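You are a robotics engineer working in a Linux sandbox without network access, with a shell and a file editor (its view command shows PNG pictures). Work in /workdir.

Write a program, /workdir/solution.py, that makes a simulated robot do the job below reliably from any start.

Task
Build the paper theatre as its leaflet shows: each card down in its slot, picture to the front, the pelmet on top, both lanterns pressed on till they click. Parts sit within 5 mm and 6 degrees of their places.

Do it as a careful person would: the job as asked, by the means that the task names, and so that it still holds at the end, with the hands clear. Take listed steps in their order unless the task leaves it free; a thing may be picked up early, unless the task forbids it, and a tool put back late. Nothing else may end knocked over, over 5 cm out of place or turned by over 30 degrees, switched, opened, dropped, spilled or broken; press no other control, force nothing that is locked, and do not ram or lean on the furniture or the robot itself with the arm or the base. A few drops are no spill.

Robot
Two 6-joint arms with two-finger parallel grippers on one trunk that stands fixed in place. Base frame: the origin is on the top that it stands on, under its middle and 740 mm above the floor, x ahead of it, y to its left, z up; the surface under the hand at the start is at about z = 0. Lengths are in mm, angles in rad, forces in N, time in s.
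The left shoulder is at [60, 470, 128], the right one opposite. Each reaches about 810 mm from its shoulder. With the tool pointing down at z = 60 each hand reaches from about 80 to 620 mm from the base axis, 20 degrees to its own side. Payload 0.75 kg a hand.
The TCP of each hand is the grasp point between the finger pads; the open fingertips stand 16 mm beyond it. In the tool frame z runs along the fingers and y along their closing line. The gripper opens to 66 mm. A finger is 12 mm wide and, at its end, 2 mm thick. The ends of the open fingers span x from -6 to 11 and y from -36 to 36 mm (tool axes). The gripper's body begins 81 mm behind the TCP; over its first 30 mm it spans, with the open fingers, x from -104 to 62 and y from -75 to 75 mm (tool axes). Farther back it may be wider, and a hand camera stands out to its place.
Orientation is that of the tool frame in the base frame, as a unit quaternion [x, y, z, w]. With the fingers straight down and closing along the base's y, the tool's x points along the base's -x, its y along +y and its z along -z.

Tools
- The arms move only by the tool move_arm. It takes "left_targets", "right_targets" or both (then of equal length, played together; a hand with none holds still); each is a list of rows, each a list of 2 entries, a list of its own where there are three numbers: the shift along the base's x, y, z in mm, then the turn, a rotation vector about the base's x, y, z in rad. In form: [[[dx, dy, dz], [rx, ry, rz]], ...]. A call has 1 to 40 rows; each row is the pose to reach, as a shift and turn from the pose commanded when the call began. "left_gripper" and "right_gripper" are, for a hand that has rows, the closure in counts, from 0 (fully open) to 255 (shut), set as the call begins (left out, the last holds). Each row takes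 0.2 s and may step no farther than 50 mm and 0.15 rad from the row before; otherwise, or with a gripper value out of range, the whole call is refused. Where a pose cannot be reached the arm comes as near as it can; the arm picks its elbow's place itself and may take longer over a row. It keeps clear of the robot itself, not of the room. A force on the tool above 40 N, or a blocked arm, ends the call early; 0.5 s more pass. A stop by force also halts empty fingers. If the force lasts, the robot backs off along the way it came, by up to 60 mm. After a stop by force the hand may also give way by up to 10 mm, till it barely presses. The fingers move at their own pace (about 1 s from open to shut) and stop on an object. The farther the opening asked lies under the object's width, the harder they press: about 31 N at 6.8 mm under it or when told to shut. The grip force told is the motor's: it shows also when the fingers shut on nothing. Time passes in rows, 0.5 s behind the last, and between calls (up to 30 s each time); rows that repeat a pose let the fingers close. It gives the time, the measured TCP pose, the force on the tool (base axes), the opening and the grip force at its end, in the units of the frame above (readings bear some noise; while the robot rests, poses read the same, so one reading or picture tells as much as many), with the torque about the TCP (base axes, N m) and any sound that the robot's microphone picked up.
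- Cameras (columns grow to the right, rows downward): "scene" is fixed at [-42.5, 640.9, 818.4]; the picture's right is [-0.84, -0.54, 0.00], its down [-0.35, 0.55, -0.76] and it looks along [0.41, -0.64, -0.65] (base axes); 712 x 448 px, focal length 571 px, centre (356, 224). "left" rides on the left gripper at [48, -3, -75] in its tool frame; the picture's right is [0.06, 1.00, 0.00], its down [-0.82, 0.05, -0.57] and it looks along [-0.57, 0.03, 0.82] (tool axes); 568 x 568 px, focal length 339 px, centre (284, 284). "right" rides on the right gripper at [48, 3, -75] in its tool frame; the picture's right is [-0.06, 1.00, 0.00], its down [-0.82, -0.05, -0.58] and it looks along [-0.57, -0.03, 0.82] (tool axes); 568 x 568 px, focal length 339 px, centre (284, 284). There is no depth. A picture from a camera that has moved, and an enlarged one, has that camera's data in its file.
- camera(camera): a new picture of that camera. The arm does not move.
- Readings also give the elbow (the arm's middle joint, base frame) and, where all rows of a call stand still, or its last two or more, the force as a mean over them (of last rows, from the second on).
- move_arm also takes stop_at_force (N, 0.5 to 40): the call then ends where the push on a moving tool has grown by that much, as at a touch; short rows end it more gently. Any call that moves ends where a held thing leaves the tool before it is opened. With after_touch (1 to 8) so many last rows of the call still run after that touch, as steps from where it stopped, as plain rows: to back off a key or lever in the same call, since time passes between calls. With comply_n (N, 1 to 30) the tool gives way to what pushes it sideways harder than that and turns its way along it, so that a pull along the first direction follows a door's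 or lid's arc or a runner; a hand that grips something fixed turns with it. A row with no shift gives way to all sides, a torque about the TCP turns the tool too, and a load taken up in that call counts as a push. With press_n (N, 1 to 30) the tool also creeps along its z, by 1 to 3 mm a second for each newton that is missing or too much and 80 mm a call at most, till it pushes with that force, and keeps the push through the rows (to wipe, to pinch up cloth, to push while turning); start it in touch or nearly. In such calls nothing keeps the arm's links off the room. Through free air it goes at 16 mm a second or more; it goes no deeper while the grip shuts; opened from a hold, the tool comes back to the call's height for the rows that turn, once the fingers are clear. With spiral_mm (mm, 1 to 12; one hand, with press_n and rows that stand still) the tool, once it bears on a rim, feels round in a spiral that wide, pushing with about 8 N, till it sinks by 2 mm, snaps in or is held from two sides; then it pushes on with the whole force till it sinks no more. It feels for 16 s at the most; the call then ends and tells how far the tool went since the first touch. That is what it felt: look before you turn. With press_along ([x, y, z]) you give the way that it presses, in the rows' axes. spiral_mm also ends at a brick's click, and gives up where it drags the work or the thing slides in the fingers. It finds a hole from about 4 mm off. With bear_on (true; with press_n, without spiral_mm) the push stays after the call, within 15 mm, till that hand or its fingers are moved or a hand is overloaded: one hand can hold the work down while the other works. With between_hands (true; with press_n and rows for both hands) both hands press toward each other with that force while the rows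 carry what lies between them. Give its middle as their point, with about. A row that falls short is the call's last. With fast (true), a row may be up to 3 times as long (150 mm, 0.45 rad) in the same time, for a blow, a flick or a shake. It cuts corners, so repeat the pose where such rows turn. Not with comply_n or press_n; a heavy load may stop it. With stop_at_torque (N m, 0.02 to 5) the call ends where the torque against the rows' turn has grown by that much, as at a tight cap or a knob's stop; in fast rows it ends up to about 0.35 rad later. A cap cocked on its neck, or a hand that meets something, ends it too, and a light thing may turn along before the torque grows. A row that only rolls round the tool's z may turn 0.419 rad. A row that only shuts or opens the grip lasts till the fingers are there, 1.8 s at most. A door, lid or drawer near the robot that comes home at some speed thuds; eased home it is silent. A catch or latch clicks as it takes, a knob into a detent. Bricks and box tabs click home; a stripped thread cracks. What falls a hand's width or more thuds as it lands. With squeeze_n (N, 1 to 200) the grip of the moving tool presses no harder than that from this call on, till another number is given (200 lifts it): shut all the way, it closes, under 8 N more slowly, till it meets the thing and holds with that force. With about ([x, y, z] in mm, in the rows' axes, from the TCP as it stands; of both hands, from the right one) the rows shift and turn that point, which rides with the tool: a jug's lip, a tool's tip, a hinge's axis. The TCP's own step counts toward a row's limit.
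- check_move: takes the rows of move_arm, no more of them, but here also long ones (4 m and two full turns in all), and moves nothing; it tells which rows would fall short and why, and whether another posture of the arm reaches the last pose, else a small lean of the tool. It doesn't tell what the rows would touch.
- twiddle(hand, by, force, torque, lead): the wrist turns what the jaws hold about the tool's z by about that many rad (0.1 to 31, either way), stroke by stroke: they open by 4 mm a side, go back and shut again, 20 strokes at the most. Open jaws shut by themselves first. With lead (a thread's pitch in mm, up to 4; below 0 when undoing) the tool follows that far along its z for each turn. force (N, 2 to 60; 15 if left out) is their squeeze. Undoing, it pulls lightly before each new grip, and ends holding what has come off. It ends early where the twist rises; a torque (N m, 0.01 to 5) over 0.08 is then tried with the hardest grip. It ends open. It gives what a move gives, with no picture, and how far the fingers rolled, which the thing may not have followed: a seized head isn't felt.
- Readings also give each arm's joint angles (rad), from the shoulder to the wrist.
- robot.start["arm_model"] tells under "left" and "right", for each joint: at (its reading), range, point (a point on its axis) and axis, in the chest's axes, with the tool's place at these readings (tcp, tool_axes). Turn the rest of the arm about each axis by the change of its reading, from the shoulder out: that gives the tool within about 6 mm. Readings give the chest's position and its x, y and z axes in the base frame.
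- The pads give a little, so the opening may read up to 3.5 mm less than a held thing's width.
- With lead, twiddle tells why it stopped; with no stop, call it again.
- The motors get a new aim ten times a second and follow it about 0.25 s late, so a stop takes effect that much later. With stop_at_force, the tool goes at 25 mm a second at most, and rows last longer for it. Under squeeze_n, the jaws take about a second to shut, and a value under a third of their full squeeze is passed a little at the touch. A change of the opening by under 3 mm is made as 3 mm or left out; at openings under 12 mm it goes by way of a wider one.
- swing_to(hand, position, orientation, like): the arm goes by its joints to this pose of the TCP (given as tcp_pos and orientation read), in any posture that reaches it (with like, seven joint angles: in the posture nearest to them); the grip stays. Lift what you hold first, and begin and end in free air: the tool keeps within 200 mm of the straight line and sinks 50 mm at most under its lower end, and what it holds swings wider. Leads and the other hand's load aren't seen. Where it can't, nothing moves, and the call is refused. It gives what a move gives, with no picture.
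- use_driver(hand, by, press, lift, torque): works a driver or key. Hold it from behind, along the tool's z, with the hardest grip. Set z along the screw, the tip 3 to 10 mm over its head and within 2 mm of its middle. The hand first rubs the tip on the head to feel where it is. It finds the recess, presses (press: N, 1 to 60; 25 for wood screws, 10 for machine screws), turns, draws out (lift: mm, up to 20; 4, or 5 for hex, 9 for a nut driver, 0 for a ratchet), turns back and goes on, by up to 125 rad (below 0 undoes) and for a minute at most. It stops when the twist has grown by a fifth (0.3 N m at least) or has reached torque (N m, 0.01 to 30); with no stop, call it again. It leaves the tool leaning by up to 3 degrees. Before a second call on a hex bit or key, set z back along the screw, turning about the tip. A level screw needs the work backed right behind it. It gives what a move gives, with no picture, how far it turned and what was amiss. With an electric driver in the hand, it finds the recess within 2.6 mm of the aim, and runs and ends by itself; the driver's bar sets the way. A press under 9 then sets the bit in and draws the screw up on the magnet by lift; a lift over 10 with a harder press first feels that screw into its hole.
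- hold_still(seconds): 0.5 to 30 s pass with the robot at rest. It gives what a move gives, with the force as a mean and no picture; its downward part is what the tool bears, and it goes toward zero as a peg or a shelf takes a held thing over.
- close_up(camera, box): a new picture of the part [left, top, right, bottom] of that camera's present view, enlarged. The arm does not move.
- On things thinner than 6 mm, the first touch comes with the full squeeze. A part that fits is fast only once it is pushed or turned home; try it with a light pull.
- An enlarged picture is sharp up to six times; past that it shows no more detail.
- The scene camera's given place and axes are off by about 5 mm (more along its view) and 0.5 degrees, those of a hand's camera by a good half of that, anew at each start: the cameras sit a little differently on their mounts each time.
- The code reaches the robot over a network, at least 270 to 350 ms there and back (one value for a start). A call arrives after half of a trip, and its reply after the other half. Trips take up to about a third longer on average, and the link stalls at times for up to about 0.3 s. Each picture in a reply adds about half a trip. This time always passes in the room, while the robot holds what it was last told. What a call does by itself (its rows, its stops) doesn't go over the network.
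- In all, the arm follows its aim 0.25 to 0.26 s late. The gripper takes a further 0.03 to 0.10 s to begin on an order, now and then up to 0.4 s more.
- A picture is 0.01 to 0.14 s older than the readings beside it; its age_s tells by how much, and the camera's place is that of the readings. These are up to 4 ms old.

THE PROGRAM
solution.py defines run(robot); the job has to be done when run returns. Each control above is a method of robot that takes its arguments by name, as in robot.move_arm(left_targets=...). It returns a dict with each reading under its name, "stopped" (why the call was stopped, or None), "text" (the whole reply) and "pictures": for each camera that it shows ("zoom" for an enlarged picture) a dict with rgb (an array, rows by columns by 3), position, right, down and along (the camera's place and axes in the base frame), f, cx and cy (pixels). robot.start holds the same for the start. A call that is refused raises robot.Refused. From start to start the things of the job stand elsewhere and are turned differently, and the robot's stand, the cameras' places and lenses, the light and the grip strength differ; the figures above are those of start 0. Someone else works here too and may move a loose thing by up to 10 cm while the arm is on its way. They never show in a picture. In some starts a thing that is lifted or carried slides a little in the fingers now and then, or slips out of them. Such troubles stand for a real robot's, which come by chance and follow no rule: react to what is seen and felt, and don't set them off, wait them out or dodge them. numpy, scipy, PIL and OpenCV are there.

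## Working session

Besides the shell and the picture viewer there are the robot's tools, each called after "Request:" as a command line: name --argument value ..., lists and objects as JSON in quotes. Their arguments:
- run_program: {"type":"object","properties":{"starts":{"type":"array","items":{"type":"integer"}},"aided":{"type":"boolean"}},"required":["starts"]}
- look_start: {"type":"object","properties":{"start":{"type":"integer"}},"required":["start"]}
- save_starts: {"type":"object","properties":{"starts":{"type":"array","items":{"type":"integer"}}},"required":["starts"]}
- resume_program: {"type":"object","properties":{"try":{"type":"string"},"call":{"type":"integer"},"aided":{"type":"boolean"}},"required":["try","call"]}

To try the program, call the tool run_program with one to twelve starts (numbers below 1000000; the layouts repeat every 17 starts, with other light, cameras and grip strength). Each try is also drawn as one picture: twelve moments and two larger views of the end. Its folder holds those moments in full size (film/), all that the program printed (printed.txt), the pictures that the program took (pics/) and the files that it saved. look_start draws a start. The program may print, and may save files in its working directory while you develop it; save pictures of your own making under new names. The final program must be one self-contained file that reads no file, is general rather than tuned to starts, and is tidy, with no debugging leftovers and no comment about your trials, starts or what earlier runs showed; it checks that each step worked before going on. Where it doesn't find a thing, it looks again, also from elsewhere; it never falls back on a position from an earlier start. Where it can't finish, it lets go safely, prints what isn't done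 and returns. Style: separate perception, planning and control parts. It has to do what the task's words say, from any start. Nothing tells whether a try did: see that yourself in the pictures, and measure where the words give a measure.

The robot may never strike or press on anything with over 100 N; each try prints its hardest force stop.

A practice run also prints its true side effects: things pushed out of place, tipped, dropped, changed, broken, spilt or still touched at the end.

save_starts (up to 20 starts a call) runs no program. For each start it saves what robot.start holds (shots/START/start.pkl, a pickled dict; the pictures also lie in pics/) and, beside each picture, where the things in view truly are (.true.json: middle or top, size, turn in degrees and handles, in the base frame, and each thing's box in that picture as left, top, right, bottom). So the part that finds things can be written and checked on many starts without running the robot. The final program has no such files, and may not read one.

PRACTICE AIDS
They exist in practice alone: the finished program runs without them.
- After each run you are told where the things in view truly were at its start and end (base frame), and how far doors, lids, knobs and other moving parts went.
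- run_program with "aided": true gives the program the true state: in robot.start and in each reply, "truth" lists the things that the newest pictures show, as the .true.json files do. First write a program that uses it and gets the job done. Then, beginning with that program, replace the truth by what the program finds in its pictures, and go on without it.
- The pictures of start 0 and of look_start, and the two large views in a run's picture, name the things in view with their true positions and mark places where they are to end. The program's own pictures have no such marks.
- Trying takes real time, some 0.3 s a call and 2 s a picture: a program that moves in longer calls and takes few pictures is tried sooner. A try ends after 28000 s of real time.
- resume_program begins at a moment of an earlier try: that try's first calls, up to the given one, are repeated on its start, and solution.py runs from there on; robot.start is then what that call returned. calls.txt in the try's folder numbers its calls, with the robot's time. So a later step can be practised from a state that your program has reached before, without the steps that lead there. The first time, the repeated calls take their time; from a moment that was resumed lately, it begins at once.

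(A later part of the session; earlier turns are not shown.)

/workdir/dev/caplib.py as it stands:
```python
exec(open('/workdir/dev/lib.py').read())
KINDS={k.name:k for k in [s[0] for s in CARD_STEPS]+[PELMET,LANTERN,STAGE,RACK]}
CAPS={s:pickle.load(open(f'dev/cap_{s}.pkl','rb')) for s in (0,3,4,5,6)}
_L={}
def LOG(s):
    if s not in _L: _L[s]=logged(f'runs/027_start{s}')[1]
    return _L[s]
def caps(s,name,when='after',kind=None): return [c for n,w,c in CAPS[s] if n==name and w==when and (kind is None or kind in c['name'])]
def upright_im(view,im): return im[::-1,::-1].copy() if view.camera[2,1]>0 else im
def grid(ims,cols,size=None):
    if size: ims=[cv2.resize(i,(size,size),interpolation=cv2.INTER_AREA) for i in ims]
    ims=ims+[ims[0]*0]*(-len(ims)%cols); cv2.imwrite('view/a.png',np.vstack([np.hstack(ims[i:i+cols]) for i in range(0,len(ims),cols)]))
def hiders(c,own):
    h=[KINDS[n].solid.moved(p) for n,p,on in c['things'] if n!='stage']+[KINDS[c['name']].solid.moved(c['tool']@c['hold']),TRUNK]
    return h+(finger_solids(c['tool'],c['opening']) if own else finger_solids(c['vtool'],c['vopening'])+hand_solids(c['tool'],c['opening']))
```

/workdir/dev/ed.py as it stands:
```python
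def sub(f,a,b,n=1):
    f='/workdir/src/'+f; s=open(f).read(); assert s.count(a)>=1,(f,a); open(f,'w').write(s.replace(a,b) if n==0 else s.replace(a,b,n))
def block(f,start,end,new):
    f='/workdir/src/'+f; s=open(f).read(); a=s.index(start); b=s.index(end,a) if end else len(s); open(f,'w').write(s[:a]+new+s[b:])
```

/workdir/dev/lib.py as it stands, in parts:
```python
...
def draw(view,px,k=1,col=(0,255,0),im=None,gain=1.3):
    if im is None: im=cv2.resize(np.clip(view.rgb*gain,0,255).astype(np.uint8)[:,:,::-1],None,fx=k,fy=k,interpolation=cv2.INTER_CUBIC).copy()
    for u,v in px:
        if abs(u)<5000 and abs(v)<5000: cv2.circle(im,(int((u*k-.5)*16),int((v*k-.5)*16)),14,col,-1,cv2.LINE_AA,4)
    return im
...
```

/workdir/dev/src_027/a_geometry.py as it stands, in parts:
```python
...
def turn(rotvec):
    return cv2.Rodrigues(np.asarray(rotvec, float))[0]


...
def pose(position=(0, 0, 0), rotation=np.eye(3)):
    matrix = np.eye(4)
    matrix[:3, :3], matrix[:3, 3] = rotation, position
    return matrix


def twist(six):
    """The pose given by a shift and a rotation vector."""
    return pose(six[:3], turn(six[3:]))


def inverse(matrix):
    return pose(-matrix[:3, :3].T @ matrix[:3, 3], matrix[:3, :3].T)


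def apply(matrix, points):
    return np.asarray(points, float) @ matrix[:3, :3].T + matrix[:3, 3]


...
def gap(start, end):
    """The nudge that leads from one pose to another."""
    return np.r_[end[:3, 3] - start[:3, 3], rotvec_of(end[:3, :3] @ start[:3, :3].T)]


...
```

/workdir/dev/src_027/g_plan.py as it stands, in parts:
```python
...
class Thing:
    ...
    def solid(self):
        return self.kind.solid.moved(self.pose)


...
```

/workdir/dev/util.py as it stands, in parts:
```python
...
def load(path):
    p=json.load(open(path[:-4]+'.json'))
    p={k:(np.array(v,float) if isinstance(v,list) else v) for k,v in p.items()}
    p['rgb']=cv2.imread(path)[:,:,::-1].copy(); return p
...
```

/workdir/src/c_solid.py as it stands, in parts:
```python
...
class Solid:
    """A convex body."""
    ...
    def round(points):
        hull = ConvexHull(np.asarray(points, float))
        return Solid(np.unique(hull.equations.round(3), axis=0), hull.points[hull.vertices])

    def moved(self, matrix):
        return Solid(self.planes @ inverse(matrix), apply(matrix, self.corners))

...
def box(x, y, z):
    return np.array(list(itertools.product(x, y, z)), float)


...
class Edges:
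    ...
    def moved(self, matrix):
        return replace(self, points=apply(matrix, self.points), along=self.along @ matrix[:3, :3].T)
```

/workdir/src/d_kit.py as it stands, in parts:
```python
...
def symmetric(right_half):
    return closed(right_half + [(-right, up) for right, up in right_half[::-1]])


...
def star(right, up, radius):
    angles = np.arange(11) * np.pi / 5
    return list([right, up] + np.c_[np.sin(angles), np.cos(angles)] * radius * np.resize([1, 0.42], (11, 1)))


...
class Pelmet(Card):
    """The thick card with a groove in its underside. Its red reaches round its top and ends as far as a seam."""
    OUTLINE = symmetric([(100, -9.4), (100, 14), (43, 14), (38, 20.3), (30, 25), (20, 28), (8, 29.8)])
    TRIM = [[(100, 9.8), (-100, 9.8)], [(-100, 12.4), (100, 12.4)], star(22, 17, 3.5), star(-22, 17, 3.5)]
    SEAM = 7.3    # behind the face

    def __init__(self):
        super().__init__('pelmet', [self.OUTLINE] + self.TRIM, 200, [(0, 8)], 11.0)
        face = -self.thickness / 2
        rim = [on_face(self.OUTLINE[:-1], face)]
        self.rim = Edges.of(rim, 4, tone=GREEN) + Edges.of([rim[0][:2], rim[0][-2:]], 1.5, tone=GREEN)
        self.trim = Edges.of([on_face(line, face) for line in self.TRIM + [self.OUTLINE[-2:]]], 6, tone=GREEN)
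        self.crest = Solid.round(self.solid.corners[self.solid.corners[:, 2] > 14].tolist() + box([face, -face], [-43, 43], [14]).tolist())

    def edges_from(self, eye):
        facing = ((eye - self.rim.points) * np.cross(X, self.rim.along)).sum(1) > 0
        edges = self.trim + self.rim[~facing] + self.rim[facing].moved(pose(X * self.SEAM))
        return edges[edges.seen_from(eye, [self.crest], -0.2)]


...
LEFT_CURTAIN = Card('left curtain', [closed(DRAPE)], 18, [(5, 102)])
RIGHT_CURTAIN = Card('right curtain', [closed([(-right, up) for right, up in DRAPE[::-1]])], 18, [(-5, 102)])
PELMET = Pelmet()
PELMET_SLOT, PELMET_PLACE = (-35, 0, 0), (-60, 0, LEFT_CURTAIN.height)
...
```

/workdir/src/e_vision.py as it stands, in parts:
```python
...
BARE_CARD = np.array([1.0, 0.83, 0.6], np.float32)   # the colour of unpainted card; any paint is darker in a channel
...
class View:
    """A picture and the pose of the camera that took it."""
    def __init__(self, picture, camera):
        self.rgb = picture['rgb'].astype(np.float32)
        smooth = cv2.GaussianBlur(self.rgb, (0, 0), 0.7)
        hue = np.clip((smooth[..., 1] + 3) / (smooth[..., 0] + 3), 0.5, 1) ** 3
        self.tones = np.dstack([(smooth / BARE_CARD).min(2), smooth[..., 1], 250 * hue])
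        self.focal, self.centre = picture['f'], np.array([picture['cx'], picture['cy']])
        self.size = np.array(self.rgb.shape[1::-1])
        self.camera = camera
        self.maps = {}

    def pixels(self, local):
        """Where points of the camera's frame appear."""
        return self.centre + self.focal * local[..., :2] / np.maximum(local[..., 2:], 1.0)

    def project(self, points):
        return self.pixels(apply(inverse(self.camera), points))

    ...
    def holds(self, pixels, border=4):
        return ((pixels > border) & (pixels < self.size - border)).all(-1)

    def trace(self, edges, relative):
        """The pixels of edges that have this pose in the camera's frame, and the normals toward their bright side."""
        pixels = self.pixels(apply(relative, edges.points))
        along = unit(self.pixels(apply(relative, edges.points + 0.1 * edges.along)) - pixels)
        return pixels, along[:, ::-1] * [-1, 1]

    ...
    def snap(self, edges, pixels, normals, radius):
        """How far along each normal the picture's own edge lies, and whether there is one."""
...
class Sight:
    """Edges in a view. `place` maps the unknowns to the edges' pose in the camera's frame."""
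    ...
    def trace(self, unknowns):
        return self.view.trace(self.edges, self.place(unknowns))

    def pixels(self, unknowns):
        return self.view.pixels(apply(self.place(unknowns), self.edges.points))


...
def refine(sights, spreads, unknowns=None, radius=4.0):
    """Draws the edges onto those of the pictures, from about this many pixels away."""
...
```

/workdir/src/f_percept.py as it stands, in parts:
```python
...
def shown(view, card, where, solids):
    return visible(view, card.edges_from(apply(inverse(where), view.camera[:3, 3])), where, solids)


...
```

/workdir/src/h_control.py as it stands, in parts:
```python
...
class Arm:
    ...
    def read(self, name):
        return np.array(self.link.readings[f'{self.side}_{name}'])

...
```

View /workdir/view/a.png

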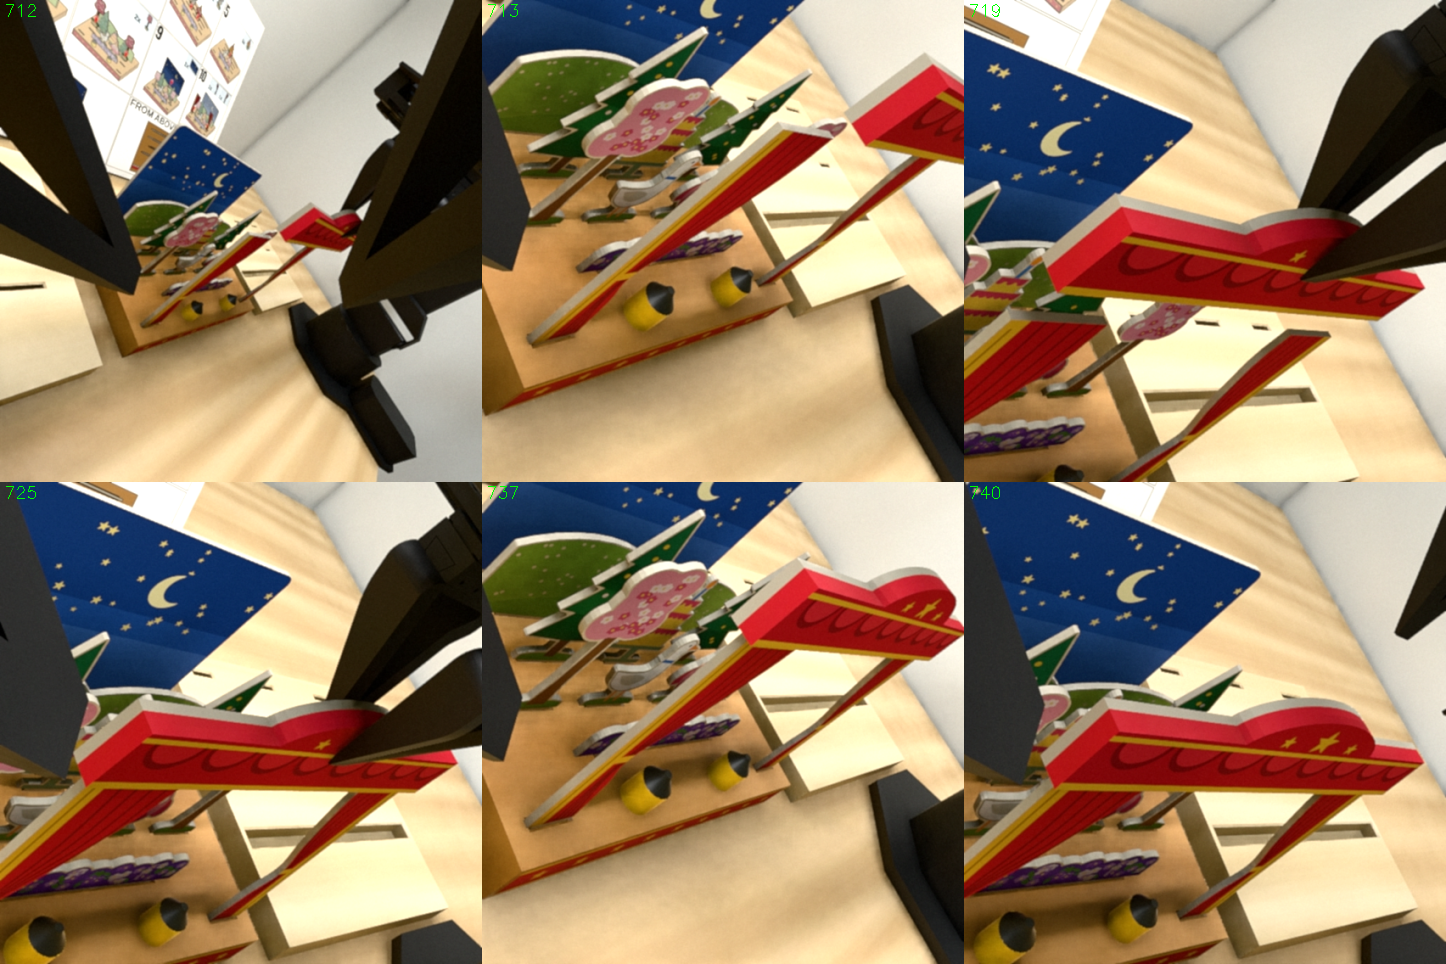

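```bash
cd /workdir && sed -i 's/h\[-11:\]/h[-9:]/' /tmp/p.py && python3 /tmp/p.py
```

```text
0 725 [-129.  263.  180.] [ 7.   -4.52 -1.48 -0.15  2.13 -0.01] 0.99 [0.11 0.38 0.08 0.04 0.13 0.04]
0 728 [-222.  229.  256.] [ 7.43 -1.94 -1.48 -0.36  1.74 -0.25] 1.0 [0.2  0.24 0.14 0.05 0.15 0.06]
0 749 [-128.  261.  182.] [ 6.89 -4.2  -1.05 -0.23  1.98 -0.06] 0.99 [0.11 0.38 0.08 0.04 0.13 0.04]
0 752 [-223.  229.  256.] [ 7.13 -1.65 -0.9  -0.33  1.58 -0.23] 1.0 [0.2  0.24 0.15 0.05 0.15 0.06]
0 775 [-128.  263.  181.] [ 7.06 -4.   -0.95 -0.24  2.11 -0.06] 0.99 [0.12 0.38 0.08 0.04 0.13 0.04]
0 778 [-223.  229.  257.] [ 7.67 -2.05 -1.48 -0.25  1.74 -0.19] 1.0 [0.2  0.24 0.14 0.05 0.15 0.06]
4 737 [-119.  265.  182.] [ 7.13 -6.22 -2.2   0.09  1.98  0.  ] 0.96 [0.11 0.41 0.09 0.04 0.12 0.04]
4 740 [-152.  262.  256.] [ 7.53 -4.03 -3.14 -0.14  2.02 -0.09] 0.99 [0.14 0.35 0.18 0.06 0.1  0.04]
4 762 [-119.  264.  184.] [ 7.19 -6.18 -2.2   0.07  1.83 -0.06] 0.95 [0.11 0.42 0.09 0.04 0.12 0.04]
4 765 [-151.  261.  257.] [ 7.56 -4.11 -3.37 -0.08  1.83 -0.04] 0.99 [0.14 0.34 0.18 0.06 0.1  0.04]
4 788 [-118.  264.  183.] [ 7.41 -6.22 -2.32  0.12  1.8  -0.07] 0.96 [0.11 0.42 0.09 0.04 0.12 0.04]
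4 791 [-150.  262.  257.] [ 7.33 -3.87 -3.   -0.14  1.72 -0.09] 0.99 [0.14 0.34 0.18 0.06 0.1  0.04]
4 870 [-119.  264.  181.] [-4.12 -2.99 -2.12  0.15 -3.31  0.39] 0.97 [0.11 0.53 0.15 0.05 0.12 0.04]
4 873 [-152.  260.  256.] [-3.99 -1.27 -3.15 -0.01 -3.25  0.3 ] 0.97 [0.12 0.38 0.21 0.07 0.09 0.04]
4 894 [-120.  264.  182.] [-4.44 -3.15 -1.94  0.08 -3.39  0.04] 0.97 [0.11 0.54 0.15 0.06 0.13 0.04]
4 897 [-152.  261.  256.] [-4.27 -1.5  -3.55  0.   -3.38 -0.05] 0.98 [0.12 0.37 0.21 0.07 0.09 0.04]
4 919 [-119.  263.  182.] [-4.02 -3.22 -2.09  0.06 -3.36 -0.32] 0.96 [0.11 0.53 0.15 0.05 0.13 0.04]
4 922 [-152.  260.  257.] [-3.78 -1.63 -3.24  0.05 -3.25 -0.36] 0.98 [0.12 0.36 0.2  0.07 0.09 0.04]
4 1001 [-121.  263.  180.] [-4.46 -4.75 -2.36  0.01 -3.48 -0.06] 0.96 [0.12 0.54 0.15 0.06 0.13 0.04]
4 1004 [-153.  260.  256.] [-4.27 -2.93 -3.36  0.03 -3.41 -0.16] 0.98 [0.12 0.37 0.21 0.07 0.09 0.04]
4 1026 [-120.  263.  182.] [-3.91 -4.27 -1.79  0.04 -3.25 -0.33] 0.96 [0.11 0.53 0.15 0.06 0.13 0.04]
4 1029 [-152.  259.  257.] [-3.61 -2.85 -3.42  0.01 -3.2  -0.39] 0.98 [0.12 0.37 0.21 0.07 0.09 0.04]
4 1051 [-119.  263.  183.] [-3.27 -4.25 -1.85  0.04 -3.31 -0.6 ] 0.96 [0.11 0.53 0.15 0.06 0.13 0.04]
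4 1054 [-151.  261.  256.] [-3.22 -2.81 -3.34 -0.   -3.31 -0.65] 0.98 [0.12 0.37 0.2  0.07 0.09 0.04]
```

View /workdir/view/a.png

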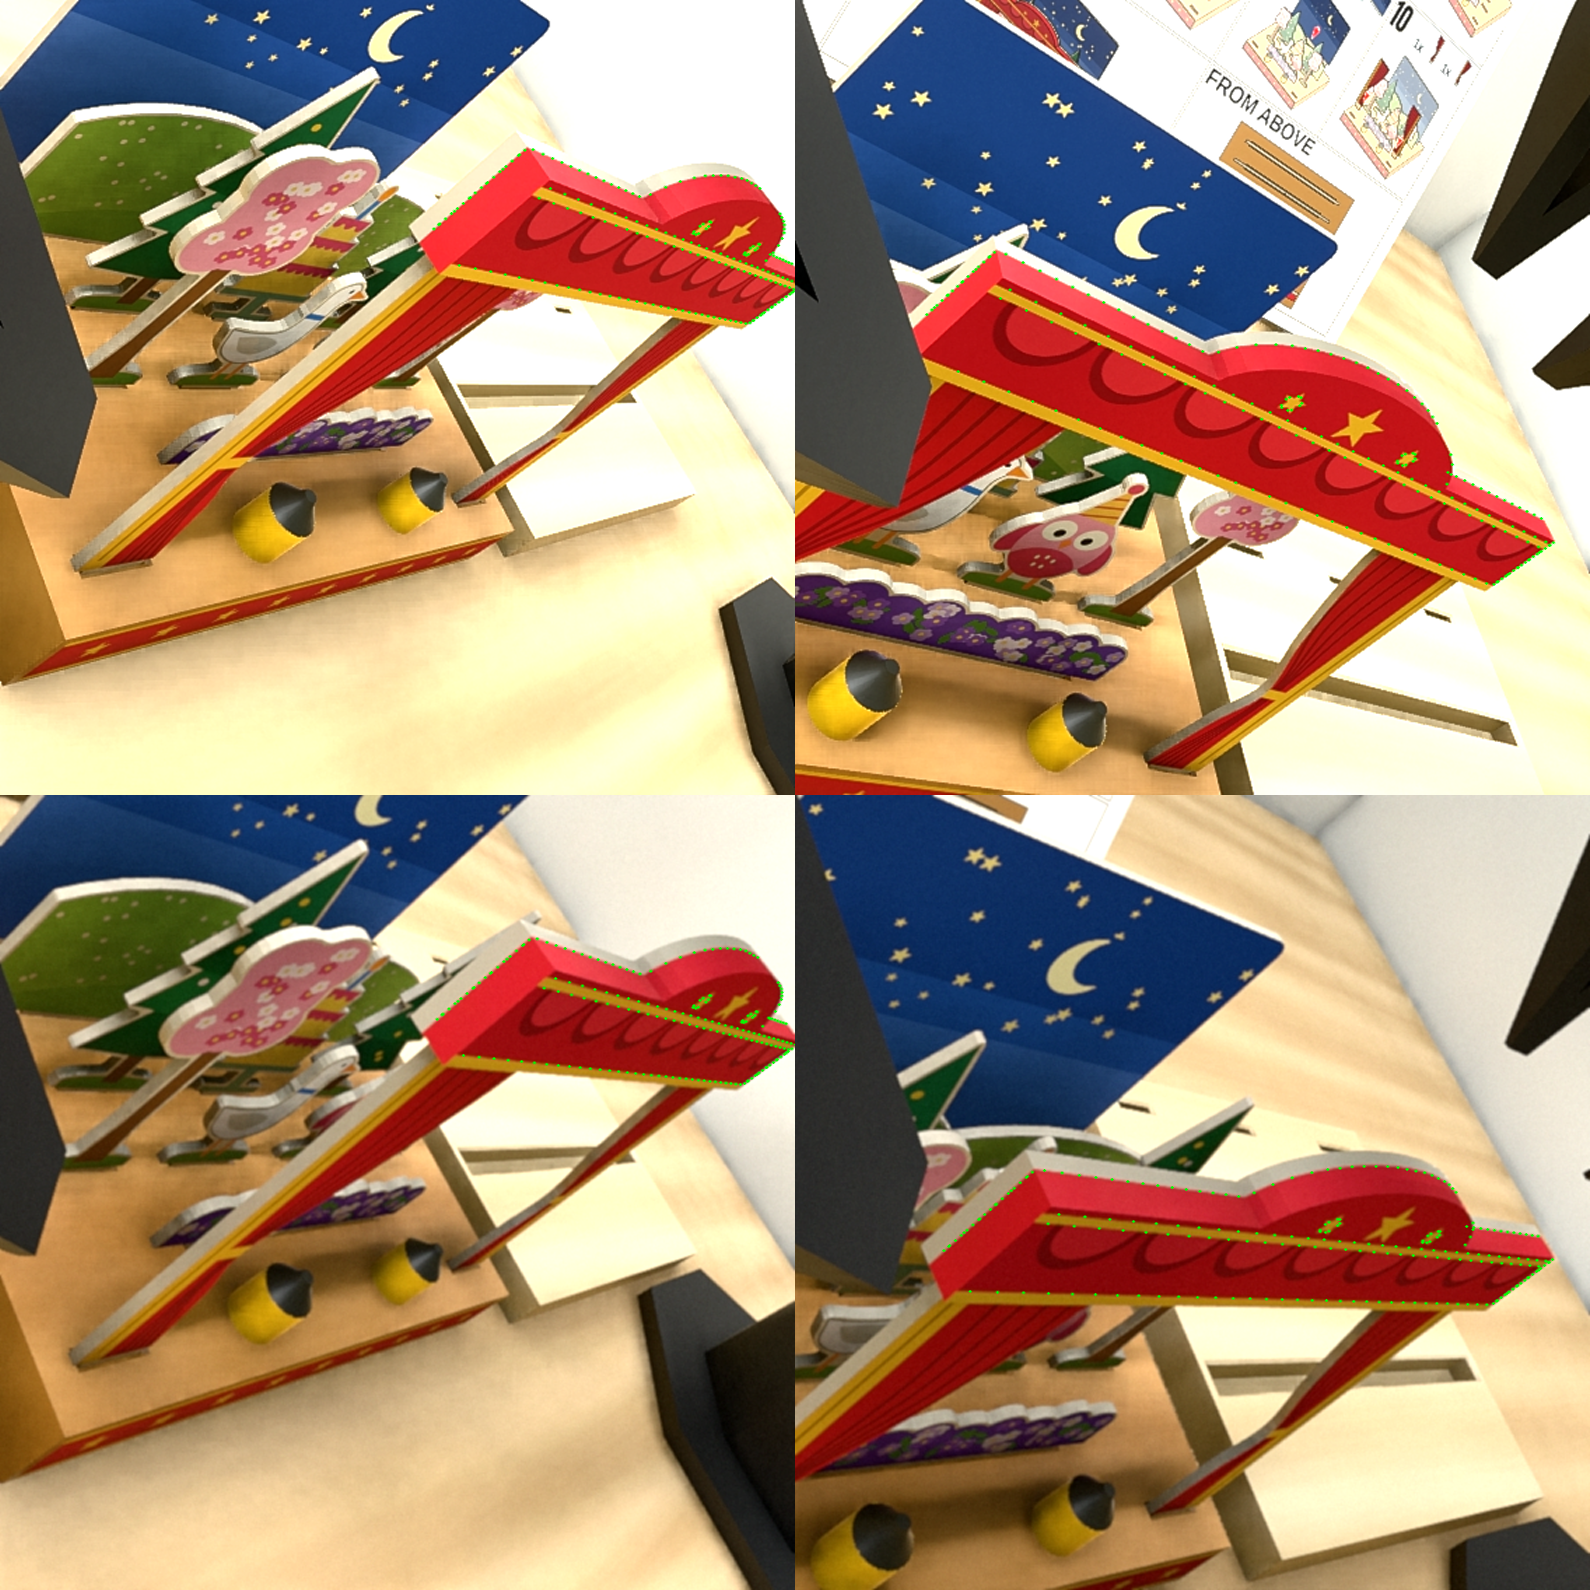

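```bash
cd /workdir && cat > /tmp/q.py <<'E'
exec(open('/workdir/dev/caplib.py').read())
D=[]
for rgb,f,c,cam,F,hs in pickle.load(open('/tmp/pel.pkl','rb')):
    D.append((View(dict(rgb=rgb,f=f,cx=c[0],cy=c[1]),cam),F,[Solid(*h) for h in hs]))
T=[]
for v,F,hs in D:
    e=shown(v,PELMET,F,hs); px,n=v.trace(e,inverse(v.camera)@F); o,st=v.snap(e,px,n,2.0); ok=st&v.holds(px)&(np.abs(o)<2)
    T.append((e[ok],(px+o[:,None]*n)[ok],n[ok]))
names='seam top b1 b2 b3 half starY starZ crestZ crestY bias0 bias4'.split()
def model(e,m):
    P=e.points.copy(); x,y,z=e.points.T
    seam=x>0; P[seam,0]+=m[0]
    flat=(np.abs(z-14)<.01); P[flat,2]+=m[1]
    for k,zz in ((2,12.4),(3,9.8),(4,-9.4)): P[(np.abs(z-zz)<.001)&(np.abs(e.along[:,1])>.99),2]+=m[k]
    end=np.abs(y)>99.99; P[end,1]+=m[5]*np.sign(y[end])
    st=(~seam)&(np.hypot(np.abs(y)-22,z-17)<3.6); P[st,1]+=m[6]*np.sign(y[st]); P[st,2]+=m[7]
    cr=(z>14.01)&~st; P[cr,2]+=m[8]*(z[cr]-14)/16; P[cr,1]+=m[9]*y[cr]/43
    return P
N=len(D)//2
def res(p):
    m=p[:12]; out=[]
    for i,((v,F,hs),(e,px,n)) in enumerate(zip(D,T)):
        q=p[12+6*(i//2):18+6*(i//2)]; W=pose(PELMET_PLACE)@twist(q*[1,1,1,.01,.01,.01]); s=0 if i<6 else 1
        t=p[12+6*N+3*(2*s+i%2):][:3]
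        out.append(((v.project(apply(W,model(e,m))+t)-px)*n).sum(1)+m[10+s])
    for k in range(N): q=p[12+6*k:18+6*k]; out.append([q[2]/.1,q[3]/.03,q[1]/.5])
    out.append(p[12+6*N:]/.08); out.append(m/1.0)
    return np.concatenate(out)
p=np.zeros(12+6*N+12)
for k in range(N): p[12+6*k]=D[2*k][1][0,3]+60-1.5
r=least_squares(res,p,loss='soft_l1',f_scale=.4); p=r.x
print(dict(zip(names,p[:12].round(2)))); print(p[12:12+6*N].reshape(-1,6)*[1,1,1,.57,.57,.57]); print(p[12+6*N:].reshape(-1,3)); print(np.median(np.abs(r.fun)))
E
python3 /tmp/q.py
```

```text
{'seam': np.float64(0.02), 'top': np.float64(-0.21), 'b1': np.float64(-0.85), 'b2': np.float64(-0.03), 'b3': np.float64(-0.06), 'half': np.float64(-0.32), 'starY': np.float64(-0.13), 'starZ': np.float64(-0.38), 'crestZ': np.float64(-0.38), 'crestY': np.float64(-0.1), 'bias0': np.float64(-0.61), 'bias4': np.float64(-0.76)}
[[ 5.35  0.16 -0.09 -0.04  2.64  0.16]
 [ 5.37  0.02  0.25 -0.1   2.55  0.07]
 [ 5.68 -0.11  0.   -0.03  2.63  0.09]
 [ 6.38 -1.69 -0.1  -0.    2.8  -0.02]
 [ 6.28 -1.42 -0.03  0.03  2.57  0.01]
 [ 6.41 -1.75 -0.11  0.    2.5  -0.06]
 [-4.9   0.88 -0.09  0.01 -2.61  0.3 ]
 [-5.46  1.5   0.13  0.08 -2.83 -0.  ]
 [-4.7   0.44 -0.19  0.01 -2.6  -0.38]
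 [-5.14 -0.93 -0.45 -0.   -2.74 -0.15]
 [-4.79  0.05  0.17  0.07 -2.63 -0.35]
 [-4.33  0.1   0.22  0.05 -2.74 -0.63]]
[[ 0.14 -0.11 -0.06]
 [-0.14  0.55  0.39]
 [ 0.01 -1.38 -1.04]
 [-0.01  0.09 -1.54]]
0.23073878156093985
```

```bash
cd /workdir && cat > /tmp/e.py <<'E'
exec(open('dev/ed.py').read())
sub('e_vision.py',"self.tones = np.dstack([(smooth / BARE_CARD).min(2), smooth[..., 1], 250 * hue])",
"""green = cv2.GaussianBlur((self.rgb[..., 1] / 150) ** 2.2, (0, 0), 0.7)    # as light, in which blur shifts no edge
        self.tones = np.dstack([(smooth / BARE_CARD).min(2), 250 * green, 250 * hue])""")
E
python3 /tmp/e.py && python3 /tmp/p.py && python3 /tmp/q.py
```

```text
0 725 [-129.  263.  180.] [ 6.73 -3.79 -1.28 -0.14  2.33  0.  ] 0.99 [0.11 0.37 0.08 0.04 0.13 0.04]
0 728 [-222.  229.  256.] [ 6.98 -1.47 -1.15 -0.31  2.08 -0.19] 1.0 [0.19 0.23 0.14 0.05 0.15 0.06]
0 749 [-128.  261.  182.] [ 6.63 -3.5  -0.85 -0.22  2.18 -0.05] 0.99 [0.11 0.37 0.08 0.04 0.13 0.04]
0 752 [-223.  229.  256.] [ 6.69 -1.19 -0.58 -0.28  1.96 -0.17] 1.0 [0.2  0.23 0.14 0.05 0.15 0.06]
0 775 [-128.  263.  181.] [ 6.8  -3.31 -0.76 -0.23  2.32 -0.06] 0.99 [0.11 0.37 0.08 0.04 0.13 0.04]
0 778 [-223.  229.  257.] [ 7.23 -1.58 -1.15 -0.2   2.1  -0.13] 1.0 [0.19 0.23 0.14 0.05 0.15 0.06]
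4 737 [-119.  265.  182.] [ 6.61 -4.63 -1.76  0.11  2.35  0.01] 0.98 [0.1  0.4  0.09 0.04 0.12 0.04]
4 740 [-152.  262.  256.] [ 7.02 -2.95 -2.51 -0.1   2.48 -0.07] 1.0 [0.14 0.33 0.17 0.06 0.1  0.04]
4 762 [-119.  264.  184.] [ 6.67 -4.59 -1.75  0.09  2.22 -0.05] 0.99 [0.1  0.4  0.09 0.04 0.12 0.04]
4 765 [-151.  261.  257.] [ 7.04 -3.03 -2.72 -0.03  2.28 -0.02] 1.0 [0.14 0.33 0.17 0.06 0.1  0.04]
4 788 [-118.  264.  183.] [ 6.9  -4.64 -1.87  0.14  2.19 -0.06] 0.98 [0.1  0.4  0.09 0.04 0.12 0.04]
4 791 [-150.  262.  257.] [ 6.81 -2.76 -2.35 -0.09  2.14 -0.06] 0.99 [0.13 0.33 0.17 0.06 0.1  0.04]
4 870 [-119.  264.  181.] [-4.47 -1.83 -1.83  0.16 -2.89  0.36] 0.98 [0.11 0.51 0.14 0.06 0.12 0.04]
4 873 [-152.  260.  256.] [-4.43 -0.25 -2.57  0.04 -2.85  0.31] 0.98 [0.12 0.36 0.2  0.07 0.09 0.04]
4 894 [-120.  264.  182.] [-4.8  -1.88 -1.61  0.11 -2.99  0.01] 0.97 [0.11 0.51 0.14 0.06 0.12 0.04]
4 897 [-152.  261.  256.] [-4.73 -0.43 -2.93  0.05 -3.   -0.04] 0.97 [0.12 0.36 0.2  0.07 0.09 0.04]
4 919 [-119.  263.  182.] [-4.38 -1.97 -1.77  0.09 -2.94 -0.34] 0.96 [0.11 0.5  0.14 0.06 0.12 0.04]
4 922 [-152.  260.  257.] [-4.26 -0.53 -2.59  0.1  -2.88 -0.34] 0.96 [0.12 0.35 0.2  0.07 0.09 0.04]
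4 1001 [-121.  263.  180.] [-4.84 -3.46 -2.03  0.03 -3.1  -0.09] 0.98 [0.11 0.52 0.14 0.06 0.12 0.04]
4 1004 [-153.  260.  256.] [-4.75 -1.8  -2.71  0.08 -3.04 -0.15] 0.97 [0.12 0.36 0.2  0.07 0.09 0.04]
4 1026 [-120.  263.  182.] [-4.27 -3.05 -1.48  0.07 -2.83 -0.35] 0.98 [0.11 0.5  0.14 0.06 0.12 0.04]
4 1029 [-152.  259.  257.] [-4.06 -1.81 -2.81  0.05 -2.83 -0.38] 0.97 [0.12 0.36 0.2  0.07 0.09 0.04]
4 1051 [-119.  263.  183.] [-3.65 -2.98 -1.51  0.07 -2.92 -0.62] 0.98 [0.11 0.5  0.14 0.06 0.12 0.04]
4 1054 [-151.  261.  256.] [-3.66 -1.8  -2.76  0.03 -2.94 -0.64] 0.97 [0.11 0.35 0.2  0.07 0.09 0.04]
{'seam': np.float64(0.03), 'top': np.float64(-0.2), 'b1': np.float64(-0.94), 'b2': np.float64(0.01), 'b3': np.float64(-0.13), 'half': np.float64(-0.24), 'starY': np.float64(-0.14), 'starZ': np.float64(-0.4), 'crestZ': np.float64(-0.34), 'crestY': np.float64(-0.09), 'bias0': np.float64(-0.51), 'bias4': np.float64(-0.48)}
[[ 5.36  0.15 -0.09 -0.05  2.69  0.15]
 [ 5.38  0.01  0.25 -0.11  2.61  0.06]
 [ 5.69 -0.12  0.   -0.03  2.69  0.08]
 [ 6.27 -1.57 -0.1  -0.    2.94 -0.03]
 [ 6.18 -1.35 -0.03  0.03  2.7   0.01]
 [ 6.3  -1.67 -0.11  0.    2.63 -0.07]
 [-4.98  0.95 -0.1   0.   -2.5   0.3 ]
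 [-5.52  1.5   0.11  0.06 -2.74 -0.01]
 [-4.78  0.53 -0.19  0.   -2.49 -0.38]
 [-5.22 -0.87 -0.47 -0.   -2.6  -0.16]
 [-4.86  0.08  0.16  0.05 -2.54 -0.35]
 [-4.41  0.13  0.21  0.03 -2.64 -0.63]]
[[ 0.12 -0.15 -0.05]
 [-0.12  0.47  0.37]
 [ 0.01 -1.19 -0.95]
 [-0.01  0.15 -1.43]]
0.23797126017996462
```

```bash
cd /workdir && cat > /tmp/e.py <<'E'
exec(open('dev/ed.py').read())
sub('d_kit.py','''    OUTLINE = symmetric([(100, -9.4), (100, 14), (43, 14), (38, 20.3), (30, 25), (20, 28), (8, 29.8)])
    TRIM = [[(100, 9.8), (-100, 9.8)], [(-100, 12.4), (100, 12.4)], star(22, 17, 3.5), star(-22, 17, 3.5)]
    SEAM = 7.3 ''','''    OUTLINE = symmetric([(99.6, -9.35), (99.6, 13.7), (42.8, 13.7), (37.8, 20.1), (29.9, 24.7), (19.9, 27.6), (8, 29.3)])
    TRIM = [[(100, 9.65), (-100, 9.65)], [(-100, 11.6), (100, 11.6)], star(21.9, 16.6, 3.5), star(-21.9, 16.6, 3.5)]
    SEAM = 7.2 ''')
sub('d_kit.py','''Solid.round(self.solid.corners[self.solid.corners[:, 2] > 14].tolist() + box([face, -face], [-43, 43], [14]).tolist())''','''Solid.round(np.r_[rim[0][2:-2], rim[0][2:-2] + X * self.thickness])''')
E
python3 /tmp/e.py && python3 /tmp/p.py >/dev/null && cat > /tmp/r.py <<'E'
exec(open('/workdir/dev/caplib.py').read())
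ims=[]
for i,(rgb,f,c,cam,F,hs) in enumerate(pickle.load(open('/tmp/pel.pkl','rb'))):
    v=View(dict(rgb=rgb,f=f,cx=c[0],cy=c[1]),cam); hs=[Solid(*h) for h in hs]+[PELMET.solid.moved(F)]
    lean=(F[0,3]+60)/122; S=[]
    for k,(kind,y) in enumerate(((LEFT_CURTAIN,83),(RIGHT_CURTAIN,-83))):
        near=pose([-60,y,0],turn(Y*lean)); rel=inverse(v.camera)@near
        S.append(Sight(v,shown(v,kind,near,hs),lambda u,rel=rel,k=k: rel@pose(u[:3],turn(Y*u[3+k]))))
    fit=refine(S,np.r_[2,3,3,.01,.01],radius=5)
    print(i,gap(pose(PELMET_PLACE),F)[:3],fit.unknowns[:3],(fit.unknowns[3:]+lean)*122+fit.unknowns[0],np.array(fit.shares),np.sqrt(np.diag(fit.doubt))[:3])
    if i in(0,6): ims.append(upright_im(v,draw(v,np.vstack([s.pixels(fit.unknowns) for s in S]),k=1.5)))
grid(ims,2)
E
python3 /tmp/r.py
```

```text
0 [ 5.91 -0.98 -0.49] [ 1.06 -1.57 -1.29] [5.84 6.5 ] [0.97 0.97] [0.14 0.37 0.35]
1 [5.48 0.42 0.17] [ 0.98 -0.69 -1.33] [6.89 7.02] [0.83 0.92] [0.34 0.6  0.46]
2 [ 5.83 -0.75 -0.04] [ 0.88 -1.13 -0.74] [5.8  6.11] [0.98 0.96] [0.14 0.37 0.35]
3 [5.2  0.65 0.73] [ 0.61 -0.33 -0.89] [6.55 6.53] [0.92 0.87] [0.35 0.61 0.46]
4 [ 5.98 -0.49  0.04] [ 0.83 -0.85 -0.5 ] [5.85 6.21] [0.97 0.95] [0.14 0.36 0.35]
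5 [5.71 0.3  0.18] [ 1.16 -0.79 -1.44] [7.06 7.09] [0.91 0.92] [0.35 0.62 0.48]
6 [ 5.93 -1.87 -0.94] [ 1.4  -3.09 -2.33] [6.07 6.23] [0.97 0.96] [0.17 0.48 0.46]
7 [ 6.14 -0.64 -1.1 ] [ 0.82 -0.8  -1.12] [6.16 6.56] [0.91 0.99] [0.19 0.53 0.48]
8 [ 6.   -1.88 -0.92] [ 1.25 -2.5  -1.7 ] [6.01 6.13] [0.97 0.94] [0.17 0.49 0.47]
9 [ 6.19 -0.77 -1.34] [ 1.11 -1.42 -1.83] [6.49 6.85] [0.9  0.98] [0.19 0.55 0.5 ]
10 [ 6.23 -1.92 -1.05] [ 1.43 -2.83 -1.93] [6.4  6.43] [0.97 0.94] [0.17 0.49 0.47]
11 [ 5.98 -0.53 -0.98] [ 0.99 -1.2  -1.39] [6.35 6.54] [0.98 0.98] [0.18 0.51 0.48]
12 [-5.04  0.88 -0.99] [ 1.78 -6.3  -5.48] [-4.24 -3.  ] [0.94 0.94] [0.16 0.63 0.62]
13 [-5.12  1.78 -1.27] [ 1.03 -2.44 -3.83] [-4.46 -3.56] [0.89 0.97] [0.18 0.68 0.67]
14 [-5.38  0.8  -0.76] [ 1.66 -5.74 -4.7 ] [-4.1 -4. ] [0.98 0.96] [0.16 0.61 0.61]
15 [-5.41  1.57 -1.65] [ 0.84 -1.51 -3.15] [-4.69 -4.8 ] [0.92 0.97] [0.18 0.69 0.67]
16 [-4.96  0.75 -0.92] [ 1.39 -4.29 -3.75] [-3.26 -4.19] [0.95 0.94] [0.16 0.61 0.61]
17 [-4.96  1.5  -1.29] [ 0.69 -0.74 -2.81] [-3.87 -4.8 ] [0.97 0.95] [0.18 0.67 0.66]
18 [-5.42 -0.76 -1.22] [ 1.6  -5.85 -5.12] [-4.22 -4.36] [0.96 0.89] [0.17 0.65 0.63]
19 [-5.45  0.24 -1.41] [ 0.93 -2.1  -3.17] [-4.34 -4.99] [0.89 0.97] [0.18 0.68 0.65]
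20 [-4.86 -0.34 -0.63] [ 1.28 -4.43 -3.6 ] [-3.07 -3.98] [0.97 0.97] [0.16 0.59 0.59]
21 [-4.75  0.2  -1.53] [ 0.67 -0.77 -2.88] [-3.75 -4.63] [0.94 0.98] [0.18 0.66 0.66]
22 [-4.22 -0.31 -0.68] [ 1.27 -3.71 -3.2 ] [-2.26 -3.75] [0.96 0.95] [0.16 0.6  0.6 ]
23 [-4.36  0.24 -1.46] [ 0.56  0.2  -2.02] [-3.54 -4.86] [0.97 0.96] [0.19 0.69 0.67]
```

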